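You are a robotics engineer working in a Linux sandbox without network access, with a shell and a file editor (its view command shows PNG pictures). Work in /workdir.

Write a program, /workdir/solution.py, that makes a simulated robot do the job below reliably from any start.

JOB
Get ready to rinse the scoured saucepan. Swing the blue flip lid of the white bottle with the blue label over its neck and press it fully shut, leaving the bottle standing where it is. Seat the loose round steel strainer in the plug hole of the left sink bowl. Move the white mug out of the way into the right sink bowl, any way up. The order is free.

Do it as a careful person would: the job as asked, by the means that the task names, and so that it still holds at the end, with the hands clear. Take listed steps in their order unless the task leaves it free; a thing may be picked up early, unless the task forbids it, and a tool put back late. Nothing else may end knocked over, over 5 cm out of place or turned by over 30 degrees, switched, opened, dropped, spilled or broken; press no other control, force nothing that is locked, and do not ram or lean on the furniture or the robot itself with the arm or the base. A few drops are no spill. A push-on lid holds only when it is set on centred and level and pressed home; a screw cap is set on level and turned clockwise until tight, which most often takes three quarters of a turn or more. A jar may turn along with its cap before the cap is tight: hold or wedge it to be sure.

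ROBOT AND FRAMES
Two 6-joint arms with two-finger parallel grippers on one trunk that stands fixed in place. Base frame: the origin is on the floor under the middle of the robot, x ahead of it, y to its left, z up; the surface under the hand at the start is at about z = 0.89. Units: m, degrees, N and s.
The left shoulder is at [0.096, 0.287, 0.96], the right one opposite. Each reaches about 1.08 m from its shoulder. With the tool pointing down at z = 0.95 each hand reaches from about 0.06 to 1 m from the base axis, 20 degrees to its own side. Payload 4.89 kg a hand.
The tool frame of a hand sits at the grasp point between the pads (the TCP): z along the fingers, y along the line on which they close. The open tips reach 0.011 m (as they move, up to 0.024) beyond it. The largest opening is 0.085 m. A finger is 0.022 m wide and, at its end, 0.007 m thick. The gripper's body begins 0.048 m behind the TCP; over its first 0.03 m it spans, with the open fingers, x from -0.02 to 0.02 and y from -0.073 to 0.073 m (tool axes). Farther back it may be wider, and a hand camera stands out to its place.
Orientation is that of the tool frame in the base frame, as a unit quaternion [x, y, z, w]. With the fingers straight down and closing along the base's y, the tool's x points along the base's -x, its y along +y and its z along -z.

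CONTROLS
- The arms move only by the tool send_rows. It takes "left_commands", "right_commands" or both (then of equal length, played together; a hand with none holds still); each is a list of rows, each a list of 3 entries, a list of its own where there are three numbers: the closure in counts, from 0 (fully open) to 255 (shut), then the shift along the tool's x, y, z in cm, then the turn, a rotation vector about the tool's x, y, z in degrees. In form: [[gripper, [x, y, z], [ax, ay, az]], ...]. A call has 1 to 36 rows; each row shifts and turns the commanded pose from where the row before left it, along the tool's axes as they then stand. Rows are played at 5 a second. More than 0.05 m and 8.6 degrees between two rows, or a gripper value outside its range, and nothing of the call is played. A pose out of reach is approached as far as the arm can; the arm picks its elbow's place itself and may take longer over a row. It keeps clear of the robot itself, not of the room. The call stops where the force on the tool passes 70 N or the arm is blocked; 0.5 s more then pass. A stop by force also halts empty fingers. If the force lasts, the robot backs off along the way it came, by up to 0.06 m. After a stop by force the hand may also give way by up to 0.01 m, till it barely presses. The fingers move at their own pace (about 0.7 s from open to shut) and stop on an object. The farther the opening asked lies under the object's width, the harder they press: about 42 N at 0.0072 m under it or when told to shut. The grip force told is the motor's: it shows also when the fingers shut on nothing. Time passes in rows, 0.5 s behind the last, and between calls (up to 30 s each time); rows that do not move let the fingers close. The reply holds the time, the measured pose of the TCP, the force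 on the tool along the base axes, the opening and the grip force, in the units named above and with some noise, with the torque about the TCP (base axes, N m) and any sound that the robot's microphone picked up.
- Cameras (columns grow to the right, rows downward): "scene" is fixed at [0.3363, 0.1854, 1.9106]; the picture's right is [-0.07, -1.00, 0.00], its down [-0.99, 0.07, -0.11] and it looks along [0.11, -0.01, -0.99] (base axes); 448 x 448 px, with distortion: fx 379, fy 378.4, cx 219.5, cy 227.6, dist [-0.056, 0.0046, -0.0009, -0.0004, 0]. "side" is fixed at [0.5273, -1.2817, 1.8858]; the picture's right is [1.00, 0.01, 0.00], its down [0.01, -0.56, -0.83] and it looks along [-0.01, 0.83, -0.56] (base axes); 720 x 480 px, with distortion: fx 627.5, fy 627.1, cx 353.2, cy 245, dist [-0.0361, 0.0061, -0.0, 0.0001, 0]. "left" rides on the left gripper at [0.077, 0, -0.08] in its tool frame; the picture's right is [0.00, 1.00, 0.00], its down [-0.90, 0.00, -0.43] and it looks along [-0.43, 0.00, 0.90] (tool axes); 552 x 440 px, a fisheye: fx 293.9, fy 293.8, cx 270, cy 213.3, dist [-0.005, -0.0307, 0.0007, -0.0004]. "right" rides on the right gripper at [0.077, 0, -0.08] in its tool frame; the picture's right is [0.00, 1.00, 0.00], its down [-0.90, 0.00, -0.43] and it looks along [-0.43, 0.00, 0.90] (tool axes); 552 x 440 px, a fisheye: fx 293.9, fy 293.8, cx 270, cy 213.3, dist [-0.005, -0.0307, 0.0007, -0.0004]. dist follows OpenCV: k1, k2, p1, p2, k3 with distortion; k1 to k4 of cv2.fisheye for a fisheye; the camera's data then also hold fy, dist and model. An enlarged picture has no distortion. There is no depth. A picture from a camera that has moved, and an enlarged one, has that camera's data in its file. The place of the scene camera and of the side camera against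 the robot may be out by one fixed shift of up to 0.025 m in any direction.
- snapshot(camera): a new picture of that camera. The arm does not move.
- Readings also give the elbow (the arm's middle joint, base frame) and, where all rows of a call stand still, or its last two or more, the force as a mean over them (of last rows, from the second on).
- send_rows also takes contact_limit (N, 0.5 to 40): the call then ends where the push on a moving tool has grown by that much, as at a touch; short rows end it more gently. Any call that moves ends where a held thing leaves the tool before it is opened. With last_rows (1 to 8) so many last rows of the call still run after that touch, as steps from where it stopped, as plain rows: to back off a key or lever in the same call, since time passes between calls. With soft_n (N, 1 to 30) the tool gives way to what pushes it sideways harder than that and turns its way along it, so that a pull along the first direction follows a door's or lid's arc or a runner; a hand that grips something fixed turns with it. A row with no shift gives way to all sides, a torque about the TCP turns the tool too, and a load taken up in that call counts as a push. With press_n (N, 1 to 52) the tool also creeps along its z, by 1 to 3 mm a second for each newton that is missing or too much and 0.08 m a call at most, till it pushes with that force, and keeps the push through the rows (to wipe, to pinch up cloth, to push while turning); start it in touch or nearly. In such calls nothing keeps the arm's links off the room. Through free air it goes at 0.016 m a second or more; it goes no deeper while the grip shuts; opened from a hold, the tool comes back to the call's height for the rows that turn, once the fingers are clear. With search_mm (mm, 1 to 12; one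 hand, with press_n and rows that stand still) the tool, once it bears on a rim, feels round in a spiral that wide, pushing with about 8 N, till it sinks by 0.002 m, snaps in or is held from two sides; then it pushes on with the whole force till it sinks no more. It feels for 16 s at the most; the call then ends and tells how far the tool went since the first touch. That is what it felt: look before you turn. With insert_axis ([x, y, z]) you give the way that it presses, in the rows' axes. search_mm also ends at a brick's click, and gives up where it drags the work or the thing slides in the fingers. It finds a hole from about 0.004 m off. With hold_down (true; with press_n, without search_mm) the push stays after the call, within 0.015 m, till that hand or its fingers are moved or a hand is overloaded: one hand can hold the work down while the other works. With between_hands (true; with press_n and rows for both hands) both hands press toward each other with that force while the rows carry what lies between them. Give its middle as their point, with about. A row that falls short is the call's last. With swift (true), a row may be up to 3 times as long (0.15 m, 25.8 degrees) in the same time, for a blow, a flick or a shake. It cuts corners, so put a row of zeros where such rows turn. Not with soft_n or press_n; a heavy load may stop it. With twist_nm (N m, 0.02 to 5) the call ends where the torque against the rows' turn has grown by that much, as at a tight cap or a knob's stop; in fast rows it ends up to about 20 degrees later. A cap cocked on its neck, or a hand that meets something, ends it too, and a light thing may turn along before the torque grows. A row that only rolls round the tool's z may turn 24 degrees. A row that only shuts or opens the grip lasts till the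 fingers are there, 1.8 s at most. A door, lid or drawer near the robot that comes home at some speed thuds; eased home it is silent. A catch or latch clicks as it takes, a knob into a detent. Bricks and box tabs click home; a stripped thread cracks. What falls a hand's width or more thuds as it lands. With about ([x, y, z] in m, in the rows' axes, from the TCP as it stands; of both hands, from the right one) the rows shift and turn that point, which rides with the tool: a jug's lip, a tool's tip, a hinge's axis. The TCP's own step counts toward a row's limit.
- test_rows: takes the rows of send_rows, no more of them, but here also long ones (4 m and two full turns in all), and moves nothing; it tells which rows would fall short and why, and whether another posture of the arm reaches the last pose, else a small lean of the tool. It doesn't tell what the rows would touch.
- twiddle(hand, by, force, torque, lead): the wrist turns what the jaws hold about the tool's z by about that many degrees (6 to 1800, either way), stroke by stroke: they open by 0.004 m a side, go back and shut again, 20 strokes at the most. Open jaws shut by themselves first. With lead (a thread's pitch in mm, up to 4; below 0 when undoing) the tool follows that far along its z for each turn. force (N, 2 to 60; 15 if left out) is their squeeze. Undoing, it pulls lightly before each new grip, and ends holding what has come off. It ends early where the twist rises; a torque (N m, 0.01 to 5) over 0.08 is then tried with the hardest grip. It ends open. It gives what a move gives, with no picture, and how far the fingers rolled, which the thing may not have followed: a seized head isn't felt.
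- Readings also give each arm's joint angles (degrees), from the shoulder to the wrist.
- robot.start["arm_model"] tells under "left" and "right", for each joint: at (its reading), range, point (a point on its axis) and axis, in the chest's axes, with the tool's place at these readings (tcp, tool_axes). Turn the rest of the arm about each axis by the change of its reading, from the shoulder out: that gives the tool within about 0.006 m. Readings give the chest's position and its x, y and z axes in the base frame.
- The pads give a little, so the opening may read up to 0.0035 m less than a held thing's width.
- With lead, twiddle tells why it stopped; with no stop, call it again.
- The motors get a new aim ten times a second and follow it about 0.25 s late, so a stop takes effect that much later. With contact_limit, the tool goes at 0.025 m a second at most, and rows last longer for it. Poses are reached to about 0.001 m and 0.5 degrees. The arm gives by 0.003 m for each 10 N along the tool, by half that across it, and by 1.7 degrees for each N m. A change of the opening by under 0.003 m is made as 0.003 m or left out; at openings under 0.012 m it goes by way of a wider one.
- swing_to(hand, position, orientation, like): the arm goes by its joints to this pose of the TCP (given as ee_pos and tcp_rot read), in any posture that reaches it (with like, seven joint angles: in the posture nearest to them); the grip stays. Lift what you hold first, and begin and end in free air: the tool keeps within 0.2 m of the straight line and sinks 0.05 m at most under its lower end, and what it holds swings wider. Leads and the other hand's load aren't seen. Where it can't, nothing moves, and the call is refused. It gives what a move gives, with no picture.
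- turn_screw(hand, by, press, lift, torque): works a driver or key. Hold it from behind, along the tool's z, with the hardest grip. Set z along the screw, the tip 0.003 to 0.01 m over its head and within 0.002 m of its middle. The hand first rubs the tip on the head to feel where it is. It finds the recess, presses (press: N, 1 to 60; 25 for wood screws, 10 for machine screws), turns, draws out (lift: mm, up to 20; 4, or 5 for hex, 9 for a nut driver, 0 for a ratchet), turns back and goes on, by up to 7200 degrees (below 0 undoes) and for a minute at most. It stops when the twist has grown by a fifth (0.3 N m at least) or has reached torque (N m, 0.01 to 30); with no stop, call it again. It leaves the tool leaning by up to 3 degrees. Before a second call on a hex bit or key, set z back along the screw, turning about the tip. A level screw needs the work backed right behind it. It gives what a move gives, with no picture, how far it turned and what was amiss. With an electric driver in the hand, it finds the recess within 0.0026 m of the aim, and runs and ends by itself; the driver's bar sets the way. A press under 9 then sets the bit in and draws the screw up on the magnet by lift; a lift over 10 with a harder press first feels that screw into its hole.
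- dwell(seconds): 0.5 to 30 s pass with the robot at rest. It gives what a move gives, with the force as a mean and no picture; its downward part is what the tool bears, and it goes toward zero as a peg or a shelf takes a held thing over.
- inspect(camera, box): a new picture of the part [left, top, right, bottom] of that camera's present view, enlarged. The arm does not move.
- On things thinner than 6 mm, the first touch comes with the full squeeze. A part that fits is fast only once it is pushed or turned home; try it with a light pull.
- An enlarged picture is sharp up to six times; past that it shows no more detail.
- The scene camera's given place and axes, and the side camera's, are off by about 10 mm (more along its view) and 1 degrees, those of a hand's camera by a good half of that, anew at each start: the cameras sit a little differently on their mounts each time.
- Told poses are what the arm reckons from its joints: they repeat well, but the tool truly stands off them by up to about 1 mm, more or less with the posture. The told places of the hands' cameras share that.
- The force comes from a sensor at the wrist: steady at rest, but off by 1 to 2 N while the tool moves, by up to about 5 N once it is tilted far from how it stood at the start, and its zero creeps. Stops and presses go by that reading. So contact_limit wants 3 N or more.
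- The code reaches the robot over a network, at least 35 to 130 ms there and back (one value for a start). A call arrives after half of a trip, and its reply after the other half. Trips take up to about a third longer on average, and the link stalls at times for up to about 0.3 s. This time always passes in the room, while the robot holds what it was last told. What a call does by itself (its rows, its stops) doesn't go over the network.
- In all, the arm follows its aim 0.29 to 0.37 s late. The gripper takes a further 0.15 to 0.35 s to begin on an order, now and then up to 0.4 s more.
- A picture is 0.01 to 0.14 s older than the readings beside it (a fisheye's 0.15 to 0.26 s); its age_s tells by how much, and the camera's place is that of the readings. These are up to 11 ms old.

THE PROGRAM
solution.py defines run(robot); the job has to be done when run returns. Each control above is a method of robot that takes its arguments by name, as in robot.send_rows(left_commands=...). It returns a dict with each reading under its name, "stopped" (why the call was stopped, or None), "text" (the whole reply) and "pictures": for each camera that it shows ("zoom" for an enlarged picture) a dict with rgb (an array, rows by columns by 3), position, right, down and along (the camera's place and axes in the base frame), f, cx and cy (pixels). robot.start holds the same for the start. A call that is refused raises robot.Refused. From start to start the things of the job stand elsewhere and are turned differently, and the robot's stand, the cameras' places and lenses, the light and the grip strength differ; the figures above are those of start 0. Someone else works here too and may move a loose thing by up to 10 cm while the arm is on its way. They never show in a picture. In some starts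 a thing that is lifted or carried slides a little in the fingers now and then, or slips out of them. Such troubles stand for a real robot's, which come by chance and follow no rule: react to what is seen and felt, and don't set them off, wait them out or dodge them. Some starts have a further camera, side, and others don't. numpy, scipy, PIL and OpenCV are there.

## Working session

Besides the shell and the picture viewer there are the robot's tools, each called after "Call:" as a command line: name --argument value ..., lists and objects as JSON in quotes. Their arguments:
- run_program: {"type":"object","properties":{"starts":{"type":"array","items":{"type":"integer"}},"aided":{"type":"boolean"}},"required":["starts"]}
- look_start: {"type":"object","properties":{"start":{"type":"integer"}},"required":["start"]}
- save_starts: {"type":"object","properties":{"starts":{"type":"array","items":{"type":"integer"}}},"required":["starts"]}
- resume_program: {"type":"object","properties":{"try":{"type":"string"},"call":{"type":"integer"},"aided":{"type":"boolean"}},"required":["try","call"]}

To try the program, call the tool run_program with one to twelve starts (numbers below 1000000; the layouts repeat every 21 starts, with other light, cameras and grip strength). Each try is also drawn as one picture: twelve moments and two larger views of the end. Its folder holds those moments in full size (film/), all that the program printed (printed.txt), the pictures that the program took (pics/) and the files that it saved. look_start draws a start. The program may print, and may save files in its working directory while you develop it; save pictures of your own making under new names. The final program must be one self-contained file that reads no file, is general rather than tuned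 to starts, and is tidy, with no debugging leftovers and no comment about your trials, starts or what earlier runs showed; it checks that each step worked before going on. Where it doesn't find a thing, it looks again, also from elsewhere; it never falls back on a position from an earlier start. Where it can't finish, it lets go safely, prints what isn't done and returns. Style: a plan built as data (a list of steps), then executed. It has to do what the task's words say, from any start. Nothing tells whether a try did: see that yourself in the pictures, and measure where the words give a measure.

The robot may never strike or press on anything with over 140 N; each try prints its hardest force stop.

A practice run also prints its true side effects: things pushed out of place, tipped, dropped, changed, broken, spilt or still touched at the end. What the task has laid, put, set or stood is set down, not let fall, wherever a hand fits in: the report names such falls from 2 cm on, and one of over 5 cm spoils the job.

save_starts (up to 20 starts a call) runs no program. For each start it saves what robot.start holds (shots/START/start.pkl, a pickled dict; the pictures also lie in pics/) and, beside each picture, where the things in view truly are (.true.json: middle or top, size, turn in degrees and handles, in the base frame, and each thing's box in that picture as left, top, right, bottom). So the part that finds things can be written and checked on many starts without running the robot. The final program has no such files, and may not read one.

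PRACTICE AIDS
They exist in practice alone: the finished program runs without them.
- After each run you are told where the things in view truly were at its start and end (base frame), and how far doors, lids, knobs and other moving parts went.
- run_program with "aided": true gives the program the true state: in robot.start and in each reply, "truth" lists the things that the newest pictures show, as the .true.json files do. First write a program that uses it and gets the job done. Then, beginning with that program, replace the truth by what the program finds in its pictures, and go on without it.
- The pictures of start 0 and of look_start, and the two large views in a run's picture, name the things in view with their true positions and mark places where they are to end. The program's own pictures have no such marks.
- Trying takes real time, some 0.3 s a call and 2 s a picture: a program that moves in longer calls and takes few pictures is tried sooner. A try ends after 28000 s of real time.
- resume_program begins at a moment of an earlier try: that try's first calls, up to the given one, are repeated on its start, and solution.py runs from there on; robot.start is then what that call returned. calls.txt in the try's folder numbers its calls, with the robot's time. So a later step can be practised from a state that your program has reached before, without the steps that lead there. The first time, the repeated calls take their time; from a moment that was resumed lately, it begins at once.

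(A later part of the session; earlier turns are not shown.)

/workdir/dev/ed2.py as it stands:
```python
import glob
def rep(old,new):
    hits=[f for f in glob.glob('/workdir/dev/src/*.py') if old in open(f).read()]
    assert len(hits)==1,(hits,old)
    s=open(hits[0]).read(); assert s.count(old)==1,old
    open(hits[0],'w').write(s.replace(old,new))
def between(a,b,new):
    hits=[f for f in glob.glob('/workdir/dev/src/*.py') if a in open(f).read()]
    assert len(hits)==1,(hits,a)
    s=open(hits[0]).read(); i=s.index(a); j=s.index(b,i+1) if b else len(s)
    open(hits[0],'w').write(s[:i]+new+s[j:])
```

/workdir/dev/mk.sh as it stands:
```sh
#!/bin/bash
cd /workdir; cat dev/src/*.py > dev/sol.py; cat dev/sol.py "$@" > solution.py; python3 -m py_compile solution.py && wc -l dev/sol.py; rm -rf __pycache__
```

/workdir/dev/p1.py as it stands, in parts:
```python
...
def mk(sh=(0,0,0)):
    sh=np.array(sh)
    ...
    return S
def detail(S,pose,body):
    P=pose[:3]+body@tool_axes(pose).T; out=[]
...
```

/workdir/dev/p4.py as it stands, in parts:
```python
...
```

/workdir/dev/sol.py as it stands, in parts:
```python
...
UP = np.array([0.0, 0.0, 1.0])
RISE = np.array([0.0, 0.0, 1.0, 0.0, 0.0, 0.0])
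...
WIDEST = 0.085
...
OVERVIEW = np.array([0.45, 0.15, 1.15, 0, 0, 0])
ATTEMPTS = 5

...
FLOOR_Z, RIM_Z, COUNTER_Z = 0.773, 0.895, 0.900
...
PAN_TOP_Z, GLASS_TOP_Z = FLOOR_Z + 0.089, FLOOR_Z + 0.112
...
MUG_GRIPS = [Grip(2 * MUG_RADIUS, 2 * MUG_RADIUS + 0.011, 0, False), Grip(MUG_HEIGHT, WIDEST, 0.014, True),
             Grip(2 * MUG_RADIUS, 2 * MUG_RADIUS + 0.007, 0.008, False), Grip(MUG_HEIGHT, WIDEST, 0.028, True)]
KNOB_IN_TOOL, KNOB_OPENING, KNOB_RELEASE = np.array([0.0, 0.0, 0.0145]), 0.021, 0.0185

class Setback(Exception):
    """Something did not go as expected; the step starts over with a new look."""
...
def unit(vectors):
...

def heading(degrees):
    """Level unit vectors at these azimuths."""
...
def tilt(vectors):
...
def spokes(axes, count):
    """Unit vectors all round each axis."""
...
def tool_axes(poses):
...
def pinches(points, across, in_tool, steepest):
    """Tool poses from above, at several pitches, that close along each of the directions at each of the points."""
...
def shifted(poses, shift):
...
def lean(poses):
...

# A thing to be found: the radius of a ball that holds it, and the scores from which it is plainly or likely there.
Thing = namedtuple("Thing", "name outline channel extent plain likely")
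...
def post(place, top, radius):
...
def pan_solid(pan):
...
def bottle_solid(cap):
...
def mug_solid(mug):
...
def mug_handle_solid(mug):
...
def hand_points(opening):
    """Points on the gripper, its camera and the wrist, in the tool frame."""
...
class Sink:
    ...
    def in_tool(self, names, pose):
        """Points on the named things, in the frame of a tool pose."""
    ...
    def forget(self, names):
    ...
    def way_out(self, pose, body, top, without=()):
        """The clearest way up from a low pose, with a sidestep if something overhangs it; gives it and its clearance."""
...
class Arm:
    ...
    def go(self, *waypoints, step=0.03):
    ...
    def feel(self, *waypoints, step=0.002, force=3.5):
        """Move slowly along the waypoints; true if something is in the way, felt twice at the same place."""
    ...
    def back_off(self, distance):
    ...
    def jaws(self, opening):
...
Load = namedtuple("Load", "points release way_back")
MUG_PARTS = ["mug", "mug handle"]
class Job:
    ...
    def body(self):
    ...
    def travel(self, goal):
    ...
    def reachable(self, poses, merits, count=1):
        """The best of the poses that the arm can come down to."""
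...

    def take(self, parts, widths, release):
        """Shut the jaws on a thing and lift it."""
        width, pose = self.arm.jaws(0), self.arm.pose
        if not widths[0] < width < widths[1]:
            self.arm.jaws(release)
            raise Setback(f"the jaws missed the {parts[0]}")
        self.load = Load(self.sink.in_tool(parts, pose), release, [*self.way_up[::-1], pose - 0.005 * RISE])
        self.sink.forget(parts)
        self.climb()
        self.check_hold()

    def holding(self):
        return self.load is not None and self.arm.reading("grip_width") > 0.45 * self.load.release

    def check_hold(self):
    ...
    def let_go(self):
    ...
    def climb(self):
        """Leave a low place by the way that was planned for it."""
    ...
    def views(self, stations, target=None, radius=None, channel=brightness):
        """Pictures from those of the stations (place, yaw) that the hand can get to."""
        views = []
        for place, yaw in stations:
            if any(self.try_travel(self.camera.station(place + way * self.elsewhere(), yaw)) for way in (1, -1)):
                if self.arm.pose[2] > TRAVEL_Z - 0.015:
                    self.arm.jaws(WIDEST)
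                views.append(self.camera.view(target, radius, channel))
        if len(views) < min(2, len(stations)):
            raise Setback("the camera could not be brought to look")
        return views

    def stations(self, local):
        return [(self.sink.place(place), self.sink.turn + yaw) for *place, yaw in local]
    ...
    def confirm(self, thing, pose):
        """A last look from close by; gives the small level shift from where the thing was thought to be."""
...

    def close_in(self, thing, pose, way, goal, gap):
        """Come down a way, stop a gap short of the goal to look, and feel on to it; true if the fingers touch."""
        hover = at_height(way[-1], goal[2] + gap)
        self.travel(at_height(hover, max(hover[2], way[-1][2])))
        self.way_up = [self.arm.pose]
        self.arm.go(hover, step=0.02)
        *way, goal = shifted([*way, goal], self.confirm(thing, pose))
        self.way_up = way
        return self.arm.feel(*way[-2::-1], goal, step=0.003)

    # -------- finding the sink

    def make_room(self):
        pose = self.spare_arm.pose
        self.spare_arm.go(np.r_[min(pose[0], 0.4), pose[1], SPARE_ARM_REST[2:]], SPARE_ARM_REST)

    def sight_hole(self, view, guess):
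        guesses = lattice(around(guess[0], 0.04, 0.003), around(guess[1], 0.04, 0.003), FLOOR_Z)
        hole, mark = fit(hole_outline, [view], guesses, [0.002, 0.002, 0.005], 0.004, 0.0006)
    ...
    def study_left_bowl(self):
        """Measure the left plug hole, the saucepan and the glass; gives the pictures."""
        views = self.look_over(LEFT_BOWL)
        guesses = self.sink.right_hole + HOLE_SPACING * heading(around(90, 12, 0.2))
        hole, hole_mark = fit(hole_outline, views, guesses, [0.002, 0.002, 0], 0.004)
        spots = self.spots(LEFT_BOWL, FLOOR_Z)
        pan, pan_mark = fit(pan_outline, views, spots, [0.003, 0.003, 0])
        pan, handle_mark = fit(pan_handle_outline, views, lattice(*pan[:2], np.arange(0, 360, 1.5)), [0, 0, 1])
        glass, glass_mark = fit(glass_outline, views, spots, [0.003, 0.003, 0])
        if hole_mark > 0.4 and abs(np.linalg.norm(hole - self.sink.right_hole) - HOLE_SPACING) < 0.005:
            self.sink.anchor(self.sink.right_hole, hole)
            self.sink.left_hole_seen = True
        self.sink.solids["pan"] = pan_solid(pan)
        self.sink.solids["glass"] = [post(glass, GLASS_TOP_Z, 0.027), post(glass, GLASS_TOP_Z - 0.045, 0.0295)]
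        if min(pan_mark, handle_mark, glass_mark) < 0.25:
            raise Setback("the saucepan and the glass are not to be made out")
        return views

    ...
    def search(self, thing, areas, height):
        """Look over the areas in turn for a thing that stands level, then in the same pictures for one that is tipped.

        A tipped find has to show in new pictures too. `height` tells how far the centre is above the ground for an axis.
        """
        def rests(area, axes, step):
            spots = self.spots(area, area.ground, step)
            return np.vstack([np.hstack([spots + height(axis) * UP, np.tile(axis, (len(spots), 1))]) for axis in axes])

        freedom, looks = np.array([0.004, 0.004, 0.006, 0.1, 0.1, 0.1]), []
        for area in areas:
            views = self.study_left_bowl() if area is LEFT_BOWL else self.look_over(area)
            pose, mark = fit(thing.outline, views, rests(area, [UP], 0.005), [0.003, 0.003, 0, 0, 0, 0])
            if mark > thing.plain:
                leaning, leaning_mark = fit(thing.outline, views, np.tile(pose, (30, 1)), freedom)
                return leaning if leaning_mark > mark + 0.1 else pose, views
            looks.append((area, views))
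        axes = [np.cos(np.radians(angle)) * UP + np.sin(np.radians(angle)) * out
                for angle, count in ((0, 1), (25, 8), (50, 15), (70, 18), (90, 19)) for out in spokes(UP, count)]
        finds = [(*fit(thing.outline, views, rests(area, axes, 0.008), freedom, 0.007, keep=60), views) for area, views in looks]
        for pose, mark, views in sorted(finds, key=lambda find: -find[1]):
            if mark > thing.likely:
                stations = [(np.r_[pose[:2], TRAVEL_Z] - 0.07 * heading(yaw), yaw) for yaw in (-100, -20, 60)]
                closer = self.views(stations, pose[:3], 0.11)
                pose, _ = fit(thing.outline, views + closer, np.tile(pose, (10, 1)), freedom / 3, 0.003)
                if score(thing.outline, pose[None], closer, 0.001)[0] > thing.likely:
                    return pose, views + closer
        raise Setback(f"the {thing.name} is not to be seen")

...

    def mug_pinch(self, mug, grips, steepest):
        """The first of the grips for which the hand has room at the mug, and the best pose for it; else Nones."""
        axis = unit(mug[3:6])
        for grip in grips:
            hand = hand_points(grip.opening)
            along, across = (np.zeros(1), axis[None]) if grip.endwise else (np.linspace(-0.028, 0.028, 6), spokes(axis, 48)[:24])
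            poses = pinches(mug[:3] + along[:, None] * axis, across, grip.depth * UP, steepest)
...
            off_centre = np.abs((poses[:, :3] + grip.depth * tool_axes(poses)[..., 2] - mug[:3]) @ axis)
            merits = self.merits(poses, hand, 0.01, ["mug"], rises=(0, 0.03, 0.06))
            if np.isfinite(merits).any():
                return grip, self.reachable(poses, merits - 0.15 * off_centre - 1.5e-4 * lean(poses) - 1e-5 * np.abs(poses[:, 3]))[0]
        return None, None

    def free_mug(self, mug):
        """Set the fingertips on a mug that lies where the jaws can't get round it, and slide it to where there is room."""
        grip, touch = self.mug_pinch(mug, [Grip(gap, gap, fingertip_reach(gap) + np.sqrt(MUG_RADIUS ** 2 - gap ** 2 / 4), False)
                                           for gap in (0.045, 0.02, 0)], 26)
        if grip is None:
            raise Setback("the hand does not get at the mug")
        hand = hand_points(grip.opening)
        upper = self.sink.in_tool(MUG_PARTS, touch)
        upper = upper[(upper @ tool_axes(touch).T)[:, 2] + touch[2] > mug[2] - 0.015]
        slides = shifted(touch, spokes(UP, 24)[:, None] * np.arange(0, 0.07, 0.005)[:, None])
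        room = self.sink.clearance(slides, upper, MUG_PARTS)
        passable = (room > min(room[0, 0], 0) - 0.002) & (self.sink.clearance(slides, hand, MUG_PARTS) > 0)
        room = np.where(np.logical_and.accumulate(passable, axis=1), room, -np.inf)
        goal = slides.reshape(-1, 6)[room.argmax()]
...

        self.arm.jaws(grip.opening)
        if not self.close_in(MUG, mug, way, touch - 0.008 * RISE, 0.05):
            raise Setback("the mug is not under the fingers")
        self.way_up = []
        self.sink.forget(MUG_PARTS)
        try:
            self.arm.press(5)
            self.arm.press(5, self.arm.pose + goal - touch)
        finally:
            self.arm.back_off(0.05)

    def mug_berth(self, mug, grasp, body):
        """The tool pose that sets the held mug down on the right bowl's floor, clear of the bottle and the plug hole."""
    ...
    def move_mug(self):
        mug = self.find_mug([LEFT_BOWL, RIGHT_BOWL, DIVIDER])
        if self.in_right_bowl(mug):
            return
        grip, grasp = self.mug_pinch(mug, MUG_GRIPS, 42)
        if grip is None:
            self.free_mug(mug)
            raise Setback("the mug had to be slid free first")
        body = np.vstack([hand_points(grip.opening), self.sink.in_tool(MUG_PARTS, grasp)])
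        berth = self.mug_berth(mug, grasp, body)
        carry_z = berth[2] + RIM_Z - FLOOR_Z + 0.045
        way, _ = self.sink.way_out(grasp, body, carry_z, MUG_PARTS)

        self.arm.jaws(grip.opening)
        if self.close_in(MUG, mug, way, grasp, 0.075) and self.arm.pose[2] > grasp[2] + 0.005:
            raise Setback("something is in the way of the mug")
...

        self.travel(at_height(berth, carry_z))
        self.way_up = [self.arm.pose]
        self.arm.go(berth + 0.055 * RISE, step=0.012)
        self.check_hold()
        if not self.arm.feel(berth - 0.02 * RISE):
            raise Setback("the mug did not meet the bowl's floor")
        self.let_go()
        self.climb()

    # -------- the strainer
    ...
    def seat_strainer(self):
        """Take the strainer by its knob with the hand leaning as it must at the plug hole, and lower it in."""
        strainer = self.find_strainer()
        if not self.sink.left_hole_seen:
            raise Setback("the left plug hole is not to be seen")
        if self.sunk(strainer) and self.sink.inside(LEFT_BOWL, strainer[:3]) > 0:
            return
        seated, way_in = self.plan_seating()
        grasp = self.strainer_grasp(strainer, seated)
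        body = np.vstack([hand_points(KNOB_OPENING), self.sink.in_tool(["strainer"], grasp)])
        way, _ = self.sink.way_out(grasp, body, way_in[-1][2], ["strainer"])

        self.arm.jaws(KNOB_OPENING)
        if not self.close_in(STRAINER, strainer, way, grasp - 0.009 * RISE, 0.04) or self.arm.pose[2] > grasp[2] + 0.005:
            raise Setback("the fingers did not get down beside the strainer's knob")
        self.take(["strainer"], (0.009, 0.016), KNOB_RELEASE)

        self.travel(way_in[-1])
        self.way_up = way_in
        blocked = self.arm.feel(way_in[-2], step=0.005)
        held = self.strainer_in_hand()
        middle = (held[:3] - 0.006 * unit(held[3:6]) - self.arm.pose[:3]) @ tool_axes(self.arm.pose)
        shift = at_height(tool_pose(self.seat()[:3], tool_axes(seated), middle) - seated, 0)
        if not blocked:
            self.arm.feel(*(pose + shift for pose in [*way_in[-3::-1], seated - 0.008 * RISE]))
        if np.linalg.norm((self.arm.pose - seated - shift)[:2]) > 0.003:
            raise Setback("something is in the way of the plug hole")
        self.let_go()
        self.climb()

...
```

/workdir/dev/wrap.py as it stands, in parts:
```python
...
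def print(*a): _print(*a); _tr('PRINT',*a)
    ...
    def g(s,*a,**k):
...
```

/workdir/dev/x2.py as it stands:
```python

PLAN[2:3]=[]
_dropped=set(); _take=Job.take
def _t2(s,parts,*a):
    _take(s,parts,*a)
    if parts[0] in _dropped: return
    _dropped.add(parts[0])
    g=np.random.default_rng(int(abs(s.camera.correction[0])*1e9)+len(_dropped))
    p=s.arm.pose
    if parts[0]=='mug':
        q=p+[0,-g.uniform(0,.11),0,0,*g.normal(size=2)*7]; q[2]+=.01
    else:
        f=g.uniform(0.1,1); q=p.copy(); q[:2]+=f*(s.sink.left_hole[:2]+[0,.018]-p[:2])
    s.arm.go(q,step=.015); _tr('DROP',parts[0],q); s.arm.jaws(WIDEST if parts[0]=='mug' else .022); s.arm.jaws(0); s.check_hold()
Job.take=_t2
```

```bash
cd /workdir/dev; python3 - <<'E'
from ed2 import *
between('''    def take(self''','''    def holding(self''','''    def take(self, parts, width, release, top):
        """Shut the jaws on a thing of about this width and lift it to a height."""
        felt, pose = self.arm.jaws(0), self.arm.pose
        if abs(felt - width) > 0.004:
            self.arm.jaws(release)
            raise Setback(f"the jaws missed the {parts[0]}")
        points = self.sink.in_tool(parts, pose)
        self.sink.forget(parts)
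        self.way_up, _ = self.sink.way_out(pose, np.vstack([self.body(), points]), top)
        self.load = Load(points, release, [*self.way_up[::-1], pose - 0.005 * RISE])
        self.climb()
        self.check_hold()

''')
between('''    def close_in(self''','''    # -------- finding the sink''','''    def close_in(self, thing, pose, goal, run_up, beyond=0.0):
        """Stop short of a goal to look, then feel on along the fingers to it and down beyond it; true if they touch."""
        poised = shifted(goal, -run_up * tool_axes(goal)[:, 2])
        way = [poised, *self.sink.way_out(poised, self.body(), COUNTER_Z + 0.06)[0]]
        self.travel(way[-1])
        self.way_up = [self.arm.pose]
        self.arm.go(way[-2] + 0.005 * RISE, step=0.02)
        *way, goal = shifted([*way, goal], self.confirm(thing, pose))
        self.way_up = way
        return self.arm.feel(*way[-2::-1], goal, goal - beyond * RISE, step=0.003)

''')
rep('''        way, _ = self.sink.way_out(touch, hand, COUNTER_Z + 0.06, ["mug"])
''','')
rep('self.close_in(MUG, mug, way, touch - 0.008 * RISE, 0.05)','self.close_in(MUG, mug, touch, 0.015, beyond=0.008)')
rep('''        way, _ = self.sink.way_out(grasp, body, carry_z, MUG_PARTS)
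''','')
rep('self.close_in(MUG, mug, way, grasp, 0.075)','self.close_in(MUG, mug, grasp, MUG_RUN_UP)')
rep('self.take(MUG_PARTS, (grip.width - 0.005, grip.width + 0.005), grip.opening)','self.take(MUG_PARTS, grip.width, grip.opening, carry_z)')
rep('''            raise Setback("the mug did not meet the bowl's floor")
        self.let_go()
''','''            raise Setback("the mug did not meet the bowl's floor")
        self.let_go()
        self.arm.back_off(0.03)
''')
rep('''        body = np.vstack([hand_points(KNOB_OPENING), self.sink.in_tool(["strainer"], grasp)])
        way, _ = self.sink.way_out(grasp, body, way_in[-1][2], ["strainer"])
''','')
rep('self.close_in(STRAINER, strainer, way, grasp - 0.009 * RISE, 0.04)','self.close_in(STRAINER, strainer, grasp, 0, beyond=0.009)')
rep('self.take(["strainer"], (0.009, 0.016), KNOB_RELEASE)','self.take(["strainer"], KNOB_WIDTH, KNOB_RELEASE, way_in[-1][2])')
rep('KNOB_IN_TOOL, KNOB_OPENING, KNOB_RELEASE = np.array([0.0, 0.0, 0.0145]), 0.021, 0.0185','MUG_RUN_UP = 0.04\nKNOB_IN_TOOL, KNOB_WIDTH, KNOB_OPENING, KNOB_RELEASE = np.array([0.0, 0.0, 0.0145]), 0.0125, 0.021, 0.0185')
rep('''            merits = self.merits(poses, hand, 0.01, ["mug"], rises=(0, 0.03, 0.06))
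''','''            poised = shifted(poses, -MUG_RUN_UP * tool_axes(poses)[..., 2])
            merits = np.minimum(*(self.merits(stage, hand, 0.01, ["mug"], rises=(0, 0.02)) for stage in (poses, poised)))
''')
between('''        self.sink.solids["pan"] = pan_solid(pan)''','''        return views

    # -------- the flip lid''','''        if min(pan_mark, handle_mark) > 0.25:
            self.sink.solids["pan"] = pan_solid(pan)
        if glass_mark > 0.25:
            self.sink.solids["glass"] = [post(glass, GLASS_TOP_Z, 0.027), post(glass, GLASS_TOP_Z - 0.045, 0.0295)]
        if not {"pan", "glass"} <= set(self.sink.solids):
            raise Setback("the saucepan and the glass are not to be made out")
''')
between('''# A thing to be found''',None,'''# A thing to be found: the radius of a ball that holds it, the scores from which it is plainly or likely there, and
# how far it may be tipped.
Thing = namedtuple("Thing", "name outline channel extent plain likely steepest")
CAP = Thing("bottle's cap", flip_cap_outline, blueness, 0.07, 0.45, 0.38, 0)
MUG = Thing("mug", mug_outline, brightness, 0.08, 0.55, 0.38, 180)
STRAINER = Thing("strainer", strainer_outline, brightness, 0.058, 0.38, 0.25, 45)


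''')
between('''        axes = [np.cos(np.radians(angle))''','''        finds = ''','''        tips = [(angle, count) for angle, count in ((0, 1), (25, 8), (50, 15), (70, 18), (90, 19)) if angle < thing.steepest]
        axes = [heading(angle)[:2] @ [UP, out] for angle, count in tips for out in spokes(UP, count)]
''')
rep('''            if mark > thing.likely:
                stations''','''            if mark > thing.likely and tilt(pose[3:6]) < thing.steepest:
                stations''')
E
./mk.sh dev/wrap.py dev/x2.py; cd ..; cat > dev/p5.py <<'E'
from p1 import *
class A:
    def reaches(s,*a): return True
S=mk((-.05,0,0)); J=Job.__new__(Job); J.sink=S; J.arm=A(); S.solids['bottle']=bottle_solid(np.array([.59,.02,.978,0,0]))
def test(mug):
    S.solids['mug']=mug_solid(mug); S.solids['mug handle']=mug_handle_solid(mug)
    for k,G in enumerate(MUG_GRIPS):
        t=time.time(); g,p=J.mug_pinch(mug[:6],[G],42)
        b=None
        if g:
            try: b=J.mug_berth(mug[:6],p,np.vstack([hand_points(g.opening), S.in_tool(MUG_PARTS, p)]))
            except Setback as e: b=e
        print(k,p,b,'%.1f'%(time.time()-t))
ax=unit(np.array([-0.5537,-0.7864,0.0216]))
for s in (1,-1): test(np.r_[0.4596,0.3087,0.81,s*ax,heading(-35.)])
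test(np.r_[.4633,.2415,.8135,0,0,1,heading(102.)])
E
python3 dev/p5.py
```

```text
1214 dev/sol.py
0 None None 0.4
1 None None 0.0
2 [ 0.4618  0.3167  0.817  52.3337 -7.6926 25.2083] [ 0.4835 -0.013   0.8147 52.3337 -7.6926 25.2083] 1.5
3 [  0.4568   0.3115   0.8377 -35.0592  -5.8059   5.6512] [  0.4635   0.0268   0.8354 -35.0592  -5.8059   5.6512] 1.1
0 None None 0.4
1 None None 0.0
2 [ 0.4618  0.3167  0.817  52.3337 -7.6926 25.2083] [ 0.4835 -0.013   0.8147 52.3337 -7.6926 25.2083] 1.5
3 [  0.4568   0.3115   0.8377 -35.0592  -5.8059   5.6512] [  0.4935  -0.0182   0.8354 -35.0592  -5.8059   5.6512] 1.1
0 [  0.4633   0.2415   0.8303 -21.8699  -0.      -0.    ] [  0.4663   0.009    0.8303 -21.8699  -0.      -0.    ] 2.3
1 None None 0.0
2 [  0.4633   0.2415   0.8495 -29.3699  -0.      -0.    ] [  0.4663   0.009    0.8495 -29.3699  -0.      -0.    ] 2.4
3 None None 0.0
```

```bash
cd /workdir; cat > dev/p6.py <<'E'
from p1 import *
class A:
    def reaches(s,*a): return True
S=mk((-.05,0,0)); J=Job.__new__(Job); J.sink=S; J.arm=A(); S.solids['bottle']=bottle_solid(np.array([.59,.02,.978,0,120]))
mug=np.r_[0.4596,0.3087,0.81,-0.5537,-0.7864,0.0216]; S.solids['mug']=mug_solid(mug)
p=np.array([0.4629,0.3133,0.8098,49.3222,-8.1075,35.8572])
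for e in (-30,0,20):
  S.solids['mug handle']=mug_handle_solid(np.r_[mug[:3],unit(mug[3:]),heading(-35.)*np.cos(e/57.3)+UP*np.sin(e/57.3)])
  try: print(J.mug_berth(mug,p,np.vstack([hand_points(.079), S.in_tool(MUG_PARTS, p)])))
  except Setback as e: print(e)
S.forget(MUG_PARTS); print(detail(S,p,hand_points(.079)),detail(S,p-.002*RISE,hand_points(WIDEST)))
E
python3 dev/p6.py
```

```text
the hand does not fit in there
the hand does not fit in there
the hand does not fit in there
bowl 0.1 [-11  47  13]  pan0 0.7 [ -8 -54   6]  wall 12.4 [0 0 0]  pan2 25.8 [-20 -40 -27] bowl -2.0 [-11  50  11]  pan0 -1.3 [ -8 -58   4]  wall 12.4 [0 0 0]  pan2 25.4 [-20 -42 -29]
```

```bash
cd /workdir/dev; python3 - <<'E'
from ed2 import *
between('''    def mug_pinch(self''','''    def free_mug''','''    def mug_pinch(self, mug, grips, steepest):
        """The grip and the tool pose with most room at the mug, the earlier grips preferred; Nones if none fits."""
        axis, options = unit(mug[3:6]), []
        for rank, grip in enumerate(grips):
            hand = hand_points(grip.opening)
            along, across = (np.zeros(1), axis[None]) if grip.endwise else (np.linspace(-0.028, 0.028, 6), spokes(axis, 48)[:24])
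            poses = pinches(mug[:3] + along[:, None] * axis, across, grip.depth * UP, steepest)
            poses = poses[self.merits(poses, hand[hand[:, 2] < 0], 0.002) > 0.0015]
            fingers = tool_axes(poses)[..., 2]
            room = np.minimum(*(self.merits(shifted(poses, -back * fingers), hand, 0.008, ["mug"], rises=(0, 0.02))
                                for back in (0, MUG_RUN_UP)))
            off_centre = np.abs((poses[:, :3] + grip.depth * fingers - mug[:3]) @ axis)
            options.append((grip, poses, room - 0.002 * rank - 0.15 * off_centre - 1.5e-4 * lean(poses) - 1e-5 * np.abs(poses[:, 3])))
        grip, poses, merits = max(options, key=lambda option: option[2].max(initial=-np.inf))
        return (grip, self.reachable(poses, merits)[0]) if np.isfinite(merits).any() else (None, None)

''')
rep('ATTEMPTS = 5','ATTEMPTS = 7')
E
./mk.sh dev/wrap.py dev/x2.py; cd ..; python3 dev/p4.py
```

```text
1215 dev/sol.py
1.16.1
[ 0.5387  0.2084  0.8087  0.7116 -0.7026  0.    ] 3 [ 0.5441  0.2139  0.8356 45.3618 11.242  11.3849] pan0 1.7 [-20 -42 -29]  tap1 2.8 [ -39    1 -220]  bowl 6.6 [ 14 -75 -36]  mug handle4 9.7 [-11  42  -4] 0.7
[ 0.5243  0.2244  0.8088  0.7116 -0.7026  0.    ] 1 [ 0.5243  0.2244  0.8228 45.3618 -0.     -0.    ] bowl 8.1 [ 14 -75 -36]  pan0 13.7 [-20 -50 -29]  mug handle4 16.0 [-11  42 -11]  mug handle0 17.7 [-20 -42 -29] 0.7
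[ 0.5182  0.2329  0.8089  0.7116 -0.7026  0.    ] 1 [ 0.5182  0.2329  0.8229 45.3618 -0.     -0.    ] bowl 10.9 [ 86 -14 -83]  pan0 11.9 [-20 -58 -29]  mug handle4 19.5 [-11  42 -11]  mug handle0 21.0 [-11 -42 -11] 0.7
[0.5133 0.2415 0.8135 0.     0.     1.    ] 0 [  0.5133   0.2415   0.8303 -21.8699  -0.      -0.    ] mug handle0 6.6 [ 11  39 -10]  pan0 6.8 [-20  54 -27]  bowl 8.0 [ 14 -72 -34]  mug handle1 11.8 [11 47  5] 2.2
(None, None)
```

Call:
run_program --starts '[25,27,31,32,33,34]' --aided true

```text
start 25: the program ran to its end; ended at 432 s after 273 calls; force stops 0; side effects: none; picture: runs/021_start25/film.png
truly, at the start (base frame, m): cream cleaner flip lid middle [0.623, 0.02, 0.995], turned to 120.0 degrees (shut 0.0, open 150.0); sink strainer middle [0.275, 0.318, 0.91], turned -90.0 degrees; left plug hole top [0.534, 0.385, 0.749], turned -90.0 degrees; mug middle [0.46, 0.258, 0.813], turned 102.0 degrees; right sink bowl top [0.544, -0.051, 0.773], turned -90.0 degrees; tap spout middle [0.641, 0.194, 0.954], turned to 0.0 degrees (shut 0.0, open 113.0); saucepan middle [0.538, 0.322, 0.818], turned 134.0 degrees; tap lever middle [0.671, 0.12, 0.988], turned to -0.0 degrees (shut 0.0, open 24.0); drinking glass middle [0.615, 0.419, 0.829], turned -90.0 degrees; tap heat control middle [0.683, 0.131, 0.963], turned to 45.0 degrees (shut 45.0, open -45.0); sponge middle [0.45, -0.345, 0.916]; cream cleaner middle [0.59, 0.02, 0.876], turned -90.0 degrees; steel scourer middle [0.563, -0.344, 0.915]
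truly, at the end (base frame, m): cream cleaner flip lid middle [0.623, 0.02, 0.995], turned to 120.0 degrees (shut 0.0, open 150.0); sink strainer middle [0.275, 0.318, 0.91], turned -90.0 degrees; left plug hole top [0.534, 0.385, 0.749], turned -90.0 degrees; mug middle [0.468, 0.008, 0.814], turned -74.0 degrees; right sink bowl top [0.544, -0.051, 0.773], turned -90.0 degrees; tap lever middle [0.671, 0.12, 0.988], turned to -0.0 degrees (shut 0.0, open 24.0); tap spout middle [0.641, 0.194, 0.954], turned to 0.0 degrees (shut 0.0, open 113.0); tap heat control middle [0.683, 0.131, 0.963], turned to 45.0 degrees (shut 45.0, open -45.0); sponge middle [0.45, -0.345, 0.916]; cream cleaner middle [0.59, 0.02, 0.876], turned -90.0 degrees; steel scourer middle [0.563, -0.344, 0.915]; saucepan middle [0.542, 0.326, 0.818], turned 130.0 degrees; washing-up liquid middle [0.665, -0.345, 1.012], turned -15.0 degrees; dish rack middle [0.678, -0.64, 0.966], turned -90.0 degrees; drinking glass middle [0.615, 0.419, 0.829], turned -90.0 degrees; drip tray middle [0.678, -0.64, 0.906], turned -90.0 degrees
truly, parts that move: cream cleaner flip lid turns from 0 (shut) to 150 (open) degrees: 120 at the start, 120 to 120 on the way, 120 at the end; tap spout turns from 0 (shut) to 113 (open) degrees: 0 at the start, 0 to 0 on the way, 0 at the end; tap lever turns from 0 (shut) to 24 (open) degrees: -0 at the start, -0 to -0 on the way, -0 at the end; tap heat control turns from 45 (shut) to -45 (open) degrees: 45 at the start, 45 to 45 on the way, 45 at the end; soap pump slides from 0 (shut) to 13 (open) mm: -0 at the start, -0 to -0 on the way, -0 at the end; left sink cupboard door turns from 0 (shut) to 80 (open) degrees: 0 at the start, 0 to 0 on the way, 0 at the end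; lamp switch turns from -8 (shut) to 8 (open) degrees: 8 at the start, 8 to 8 on the way, 8 at the end
move the mug into the right bowl: the thing left the fingers
seat the strainer in the left plug hole: the hand does not fit in there
seat the strainer in the left plug hole: the hand does not fit in there
seat the strainer in the left plug hole: the hand does not fit in there
seat the strainer in the left plug hole: the hand does not fit in there
seat the strainer in the left plug hole: the hand does not fit in there
seat the strainer in the left plug hole: the hand does not fit in there
seat the strainer in the left plug hole: the hand does not fit in there
Not done: seat the strainer in the left plug hole

start 27: the program ran to its end; ended at 564 s after 342 calls; force stops 0; side effects: none; picture: runs/021_start27/film.png
truly, at the start (base frame, m): cream cleaner flip lid middle [0.623, 0.02, 0.995], turned to 120.0 degrees (shut 0.0, open 150.0); sink strainer middle [0.275, 0.318, 0.91], turned -90.0 degrees; left plug hole top [0.534, 0.385, 0.749], turned -90.0 degrees; mug middle [0.46, 0.258, 0.813], turned 102.0 degrees; right sink bowl top [0.544, -0.051, 0.773], turned -90.0 degrees; tap spout middle [0.641, 0.194, 0.954], turned to 0.0 degrees (shut 0.0, open 113.0); drinking glass middle [0.615, 0.419, 0.829], turned -90.0 degrees; tap lever middle [0.671, 0.12, 0.988], turned to -0.0 degrees (shut 0.0, open 24.0); saucepan middle [0.538, 0.322, 0.818], turned 134.0 degrees; tap heat control middle [0.683, 0.131, 0.963], turned to 45.0 degrees (shut 45.0, open -45.0); cream cleaner middle [0.59, 0.02, 0.876], turned -90.0 degrees; sponge middle [0.45, -0.345, 0.916]
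truly, at the end (base frame, m): cream cleaner flip lid middle [0.623, 0.02, 0.995], turned to 120.0 degrees (shut 0.0, open 150.0); sink strainer middle [0.532, 0.384, 0.759], turned 41.0 degrees; left plug hole top [0.534, 0.385, 0.749], turned -90.0 degrees; mug middle [0.489, 0.004, 0.799], turned 61.0 degrees; right sink bowl top [0.544, -0.051, 0.773], turned -90.0 degrees; tap lever middle [0.671, 0.12, 0.988], turned to -0.0 degrees (shut 0.0, open 24.0); tap spout middle [0.641, 0.194, 0.954], turned to 0.0 degrees (shut 0.0, open 113.0); tap heat control middle [0.683, 0.131, 0.963], turned to 45.0 degrees (shut 45.0, open -45.0); sponge middle [0.45, -0.345, 0.916]; cream cleaner middle [0.59, 0.02, 0.876], turned -90.0 degrees; steel scourer middle [0.563, -0.344, 0.915]; saucepan middle [0.54, 0.324, 0.818], turned 132.0 degrees; washing-up liquid middle [0.665, -0.345, 1.012], turned -15.0 degrees; dish rack middle [0.678, -0.64, 0.966], turned -90.0 degrees; drinking glass middle [0.615, 0.419, 0.829], turned -90.0 degrees; drip tray middle [0.678, -0.64, 0.906], turned -90.0 degrees
truly, parts that move: cream cleaner flip lid turns from 0 (shut) to 150 (open) degrees: 120 at the start, 120 to 120 on the way, 120 at the end; tap spout turns from 0 (shut) to 113 (open) degrees: 0 at the start, 0 to 0 on the way, 0 at the end; tap lever turns from 0 (shut) to 24 (open) degrees: -0 at the start, -0 to -0 on the way, -0 at the end; tap heat control turns from 45 (shut) to -45 (open) degrees: 45 at the start, 45 to 45 on the way, 45 at the end; soap pump slides from 0 (shut) to 13 (open) mm: -0 at the start, -0 to -0 on the way, -0 at the end; left sink cupboard door turns from 0 (shut) to 80 (open) degrees: 0 at the start, 0 to 0 on the way, 0 at the end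; right sink cupboard door turns from 0 (shut) to 108 (open) degrees: 0 at the start, 0 to 0 on the way, 0 at the end; lamp switch turns from -8 (shut) to 8 (open) degrees: 8 at the start, 8 to 8 on the way, 8 at the end
move the mug into the right bowl: the mug is not where it was
move the mug into the right bowl: the thing left the fingers
seat the strainer in the left plug hole: the fingers did not get down beside the strainer's knob
seat the strainer in the left plug hole: the thing left the fingers
All done.

start 31: the program ran to its end; ended at 666 s after 412 calls; force stops 0; side effects: left strainer was dropped, not set down; picture: runs/021_start31/film.png
truly, at the start (base frame, m): cream cleaner flip lid middle [0.673, 0.02, 0.995], turned to 120.0 degrees (shut 0.0, open 150.0); sink strainer middle [0.325, 0.318, 0.91], turned -90.0 degrees; left plug hole top [0.584, 0.385, 0.749], turned -90.0 degrees; mug middle [0.51, 0.258, 0.813], turned 102.0 degrees; right sink bowl top [0.594, -0.051, 0.773], turned -90.0 degrees; sponge middle [0.5, -0.345, 0.916]; cream cleaner middle [0.64, 0.02, 0.876], turned -90.0 degrees; tap spout middle [0.691, 0.194, 0.954], turned to 0.0 degrees (shut 0.0, open 113.0); tap lever middle [0.721, 0.12, 0.988], turned to -0.0 degrees (shut 0.0, open 24.0); steel scourer middle [0.613, -0.344, 0.915]; washing-up liquid middle [0.715, -0.345, 1.012], turned -15.0 degrees; drinking glass middle [0.665, 0.419, 0.829], turned -90.0 degrees; soap pump middle [0.801, -0.175, 0.976], slid to -0.0 (shut 0.0, open 0.013); saucepan middle [0.588, 0.322, 0.818], turned 134.0 degrees; tap heat control middle [0.733, 0.131, 0.963], turned to 45.0 degrees (shut 45.0, open -45.0)
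truly, at the end (base frame, m): cream cleaner flip lid middle [0.673, 0.02, 0.995], turned to 120.0 degrees (shut 0.0, open 150.0); sink strainer middle [0.569, 0.41, 0.783], turned 7.0 degrees; left plug hole top [0.584, 0.385, 0.749], turned -90.0 degrees; mug middle [0.511, -0.005, 0.814], turned 112.0 degrees; right sink bowl top [0.594, -0.051, 0.773], turned -90.0 degrees; tap spout middle [0.691, 0.194, 0.954], turned to 0.0 degrees (shut 0.0, open 113.0); tap lever middle [0.721, 0.12, 0.988], turned to -0.0 degrees (shut 0.0, open 24.0); sponge middle [0.5, -0.345, 0.916]; tap heat control middle [0.733, 0.131, 0.963], turned to 45.0 degrees (shut 45.0, open -45.0); cream cleaner middle [0.64, 0.02, 0.876], turned -90.0 degrees; saucepan middle [0.589, 0.323, 0.818], turned 135.0 degrees; dishwasher program dial middle [0.305, -0.61, 0.777], turned to 0.0 degrees (shut 0.0, open 240.0); steel scourer middle [0.613, -0.344, 0.915]; washing-up liquid middle [0.715, -0.345, 1.012], turned -15.0 degrees
truly, parts that move: cream cleaner flip lid turns from 0 (shut) to 150 (open) degrees: 120 at the start, 120 to 120 on the way, 120 at the end; tap spout turns from 0 (shut) to 113 (open) degrees: 0 at the start, 0 to 0 on the way, 0 at the end; tap lever turns from 0 (shut) to 24 (open) degrees: -0 at the start, -0 to -0 on the way, -0 at the end; soap pump slides from 0 (shut) to 13 (open) mm: -0 at the start, -0 to -0 on the way, -0 at the end; tap heat control turns from 45 (shut) to -45 (open) degrees: 45 at the start, 45 to 45 on the way, 45 at the end; left sink cupboard door turns from 0 (shut) to 80 (open) degrees: 0 at the start, 0 to 0 on the way, 0 at the end; right sink cupboard door turns from 0 (shut) to 108 (open) degrees: 0 at the start, 0 to 0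 on the way, 0 at the end; lamp switch turns from -8 (shut) to 8 (open) degrees: 8 at the start, 8 to 8 on the way, 8 at the end
move the mug into the right bowl: the thing left the fingers
seat the strainer in the left plug hole: the thing left the fingers
seat the strainer in the left plug hole: the camera could not be brought to look
seat the strainer in the left plug hole: the camera could not be brought to look
seat the strainer in the left plug hole: the camera could not be brought to look
seat the strainer in the left plug hole: the camera could not be brought to look
seat the strainer in the left plug hole: the camera could not be brought to look
seat the strainer in the left plug hole: the camera could not be brought to look
Not done: seat the strainer in the left plug hole

start 32: the program ran to its end; ended at 821 s after 513 calls; force stops 1, the hardest at 70 N; side effects: none; picture: runs/021_start32/film.png
truly, at the start (base frame, m): cream cleaner flip lid middle [0.623, 0.07, 0.995], turned to 120.0 degrees (shut 0.0, open 150.0); sink strainer middle [0.275, 0.368, 0.91], turned -90.0 degrees; left plug hole top [0.534, 0.435, 0.749], turned -90.0 degrees; mug middle [0.46, 0.308, 0.813], turned 102.0 degrees; right sink bowl top [0.544, -0.001, 0.773], turned -90.0 degrees; tap spout middle [0.641, 0.244, 0.954], turned to 0.0 degrees (shut 0.0, open 113.0); saucepan middle [0.538, 0.372, 0.818], turned 134.0 degrees; tap lever middle [0.671, 0.17, 0.988], turned to -0.0 degrees (shut 0.0, open 24.0); sponge middle [0.45, -0.295, 0.916]; drinking glass middle [0.615, 0.469, 0.829], turned -90.0 degrees; tap heat control middle [0.683, 0.181, 0.963], turned to 45.0 degrees (shut 45.0, open -45.0)
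truly, at the end (base frame, m): 
truly, parts that move: cream cleaner flip lid turns from 0 (shut) to 150 (open) degrees: 120 at the start, 120 to 120 on the way, 120 at the end; tap spout turns from 0 (shut) to 113 (open) degrees: 0 at the start, 0 to 0 on the way, 0 at the end; tap lever turns from 0 (shut) to 24 (open) degrees: -0 at the start, -0 to -0 on the way, -0 at the end; tap heat control turns from 45 (shut) to -45 (open) degrees: 45 at the start, 45 to 45 on the way, 45 at the end; dishwasher program dial turns from 0 (shut) to 240 (open) degrees: 0 at the start, 0 to 0 on the way, 0 at the end; soap pump slides from 0 (shut) to 13 (open) mm: -0 at the start, -0 to -0 on the way, -0 at the end; left sink cupboard door turns from 0 (shut) to 80 (open) degrees: 0 at the start, 0 to 0 on the way, 0 at the end
move the mug into the right bowl: the thing left the fingers
seat the strainer in the left plug hole: the thing left the fingers
seat the strainer in the left plug hole: stopped in row 14 (left hand): the held thing left the tool; the commanded pose is now the measured one
seat the strainer in the left plug hole: the hand does not fit in there
seat the strainer in the left plug hole: stopped in row 31 (left hand): the force on the tool passed its limit at 70 N (the readings are from after the stop); the commanded pose is now the measured one
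seat the strainer in the left plug hole: the camera could not be brought to look
seat the strainer in the left plug hole: the hand does not fit in there
seat the strainer in the left plug hole: the arm fell short of its aim
take the hand clear: the arm fell short of its aim
Not done: seat the strainer in the left plug hole

start 33: the program ran to its end; ended at 370 s after 223 calls; force stops 0; side effects: none; picture: runs/021_start33/film.png
truly, at the start (base frame, m): cream cleaner flip lid middle [0.673, 0.02, 0.995], turned to 120.0 degrees (shut 0.0, open 150.0); sink strainer middle [0.325, 0.318, 0.91], turned -90.0 degrees; left plug hole top [0.584, 0.385, 0.749], turned -90.0 degrees; mug middle [0.51, 0.258, 0.813], turned 102.0 degrees; right sink bowl top [0.594, -0.051, 0.773], turned -90.0 degrees; tap spout middle [0.691, 0.194, 0.954], turned to 0.0 degrees (shut 0.0, open 113.0); saucepan middle [0.588, 0.322, 0.818], turned 134.0 degrees; drinking glass middle [0.665, 0.419, 0.829], turned -90.0 degrees; tap lever middle [0.721, 0.12, 0.988], turned to -0.0 degrees (shut 0.0, open 24.0); tap heat control middle [0.733, 0.131, 0.963], turned to 45.0 degrees (shut 45.0, open -45.0); sponge middle [0.5, -0.345, 0.916]; cream cleaner middle [0.64, 0.02, 0.876], turned -90.0 degrees
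truly, at the end (base frame, m): cream cleaner flip lid middle [0.673, 0.02, 0.995], turned to 120.0 degrees (shut 0.0, open 150.0); sink strainer middle [0.585, 0.385, 0.759], turned -88.0 degrees; left plug hole top [0.584, 0.385, 0.749], turned -90.0 degrees; mug middle [0.522, -0.008, 0.814], turned 122.0 degrees; right sink bowl top [0.594, -0.051, 0.773], turned -90.0 degrees; tap spout middle [0.691, 0.194, 0.954], turned to 0.0 degrees (shut 0.0, open 113.0); tap lever middle [0.721, 0.12, 0.988], turned to -0.0 degrees (shut 0.0, open 24.0); sponge middle [0.5, -0.345, 0.916]; tap heat control middle [0.733, 0.131, 0.963], turned to 45.0 degrees (shut 45.0, open -45.0); cream cleaner middle [0.64, 0.02, 0.876], turned -90.0 degrees; dishwasher program dial middle [0.305, -0.61, 0.777], turned to 0.0 degrees (shut 0.0, open 240.0); saucepan middle [0.593, 0.324, 0.818], turned 137.0 degrees; steel scourer middle [0.613, -0.344, 0.915]; washing-up liquid middle [0.715, -0.345, 1.012], turned -15.0 degrees
truly, parts that move: cream cleaner flip lid turns from 0 (shut) to 150 (open) degrees: 120 at the start, 120 to 120 on the way, 120 at the end; tap spout turns from 0 (shut) to 113 (open) degrees: 0 at the start, 0 to 0 on the way, 0 at the end; tap lever turns from 0 (shut) to 24 (open) degrees: -0 at the start, -0 to -0 on the way, -0 at the end; tap heat control turns from 45 (shut) to -45 (open) degrees: 45 at the start, 45 to 45 on the way, 45 at the end; soap pump slides from 0 (shut) to 13 (open) mm: -0 at the start, -0 to -0 on the way, -0 at the end; left sink cupboard door turns from 0 (shut) to 80 (open) degrees: 0 at the start, 0 to 0 on the way, 0 at the end; right sink cupboard door turns from 0 (shut) to 108 (open) degrees: 0 at the start, 0 to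 0 on the way, 0 at the end; lamp switch turns from -8 (shut) to 8 (open) degrees: 8 at the start, 8 to 8 on the way, 8 at the end
move the mug into the right bowl: the thing left the fingers
seat the strainer in the left plug hole: the thing left the fingers
All done.

start 34: the program ran to its end; ended at 705 s after 436 calls; force stops 0; side effects: left strainer was dropped, not set down; picture: runs/021_start34/film.png
truly, at the start (base frame, m): cream cleaner flip lid middle [0.673, 0.02, 0.995], turned to 120.0 degrees (shut 0.0, open 150.0); sink strainer middle [0.325, 0.318, 0.91], turned -90.0 degrees; left plug hole top [0.584, 0.385, 0.749], turned -90.0 degrees; mug middle [0.51, 0.258, 0.813], turned 102.0 degrees; right sink bowl top [0.594, -0.051, 0.773], turned -90.0 degrees; sponge middle [0.5, -0.345, 0.916]; steel scourer middle [0.613, -0.344, 0.915]; dish rack middle [0.728, -0.64, 0.966], turned -90.0 degrees; washing-up liquid middle [0.715, -0.345, 1.012], turned -15.0 degrees; tap spout middle [0.691, 0.194, 0.954], turned to 0.0 degrees (shut 0.0, open 113.0); dishwasher power button middle [0.314, -0.55, 0.771], slid to -0.0 (shut 0.0, open 0.002); drip tray middle [0.728, -0.64, 0.906], turned -90.0 degrees; tap lever middle [0.721, 0.12, 0.988], turned to -0.0 degrees (shut 0.0, open 24.0); saucepan middle [0.588, 0.322, 0.818], turned 134.0 degrees; tap heat control middle [0.733, 0.131, 0.963], turned to 45.0 degrees (shut 45.0, open -45.0)
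truly, at the end (base frame, m): 
truly, parts that move: cream cleaner flip lid turns from 0 (shut) to 150 (open) degrees: 120 at the start, 120 to 120 on the way, 120 at the end; tap spout turns from 0 (shut) to 113 (open) degrees: 0 at the start, 0 to 0 on the way, 0 at the end; dishwasher power button slides from 0 (shut) to 2 (open) mm: -0 at the start, -0 to -0 on the way, -0 at the end; tap lever turns from 0 (shut) to 24 (open) degrees: -0 at the start, -0 to -0 on the way, -0 at the end; tap heat control turns from 45 (shut) to -45 (open) degrees: 45 at the start, 45 to 45 on the way, 45 at the end; soap pump slides from 0 (shut) to 13 (open) mm: -0 at the start, -0 to -0 on the way, -0 at the end; left sink cupboard door turns from 0 (shut) to 80 (open) degrees: 0 at the start, 0 to 0 on the way, 0 at the end; lamp switch turns from -8 (shut) to 8 (open) degrees: 8 at the start, 8 to 8 on the way, 8 at the end
move the mug into the right bowl: the thing left the fingers
seat the strainer in the left plug hole: the thing left the fingers
seat the strainer in the left plug hole: the camera could not be brought to look
seat the strainer in the left plug hole: the camera could not be brought to look
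seat the strainer in the left plug hole: the camera could not be brought to look
seat the strainer in the left plug hole: the camera could not be brought to look
seat the strainer in the left plug hole: the camera could not be brought to look
seat the strainer in the left plug hole: the camera could not be brought to look
Not done: seat the strainer in the left plug hole
```

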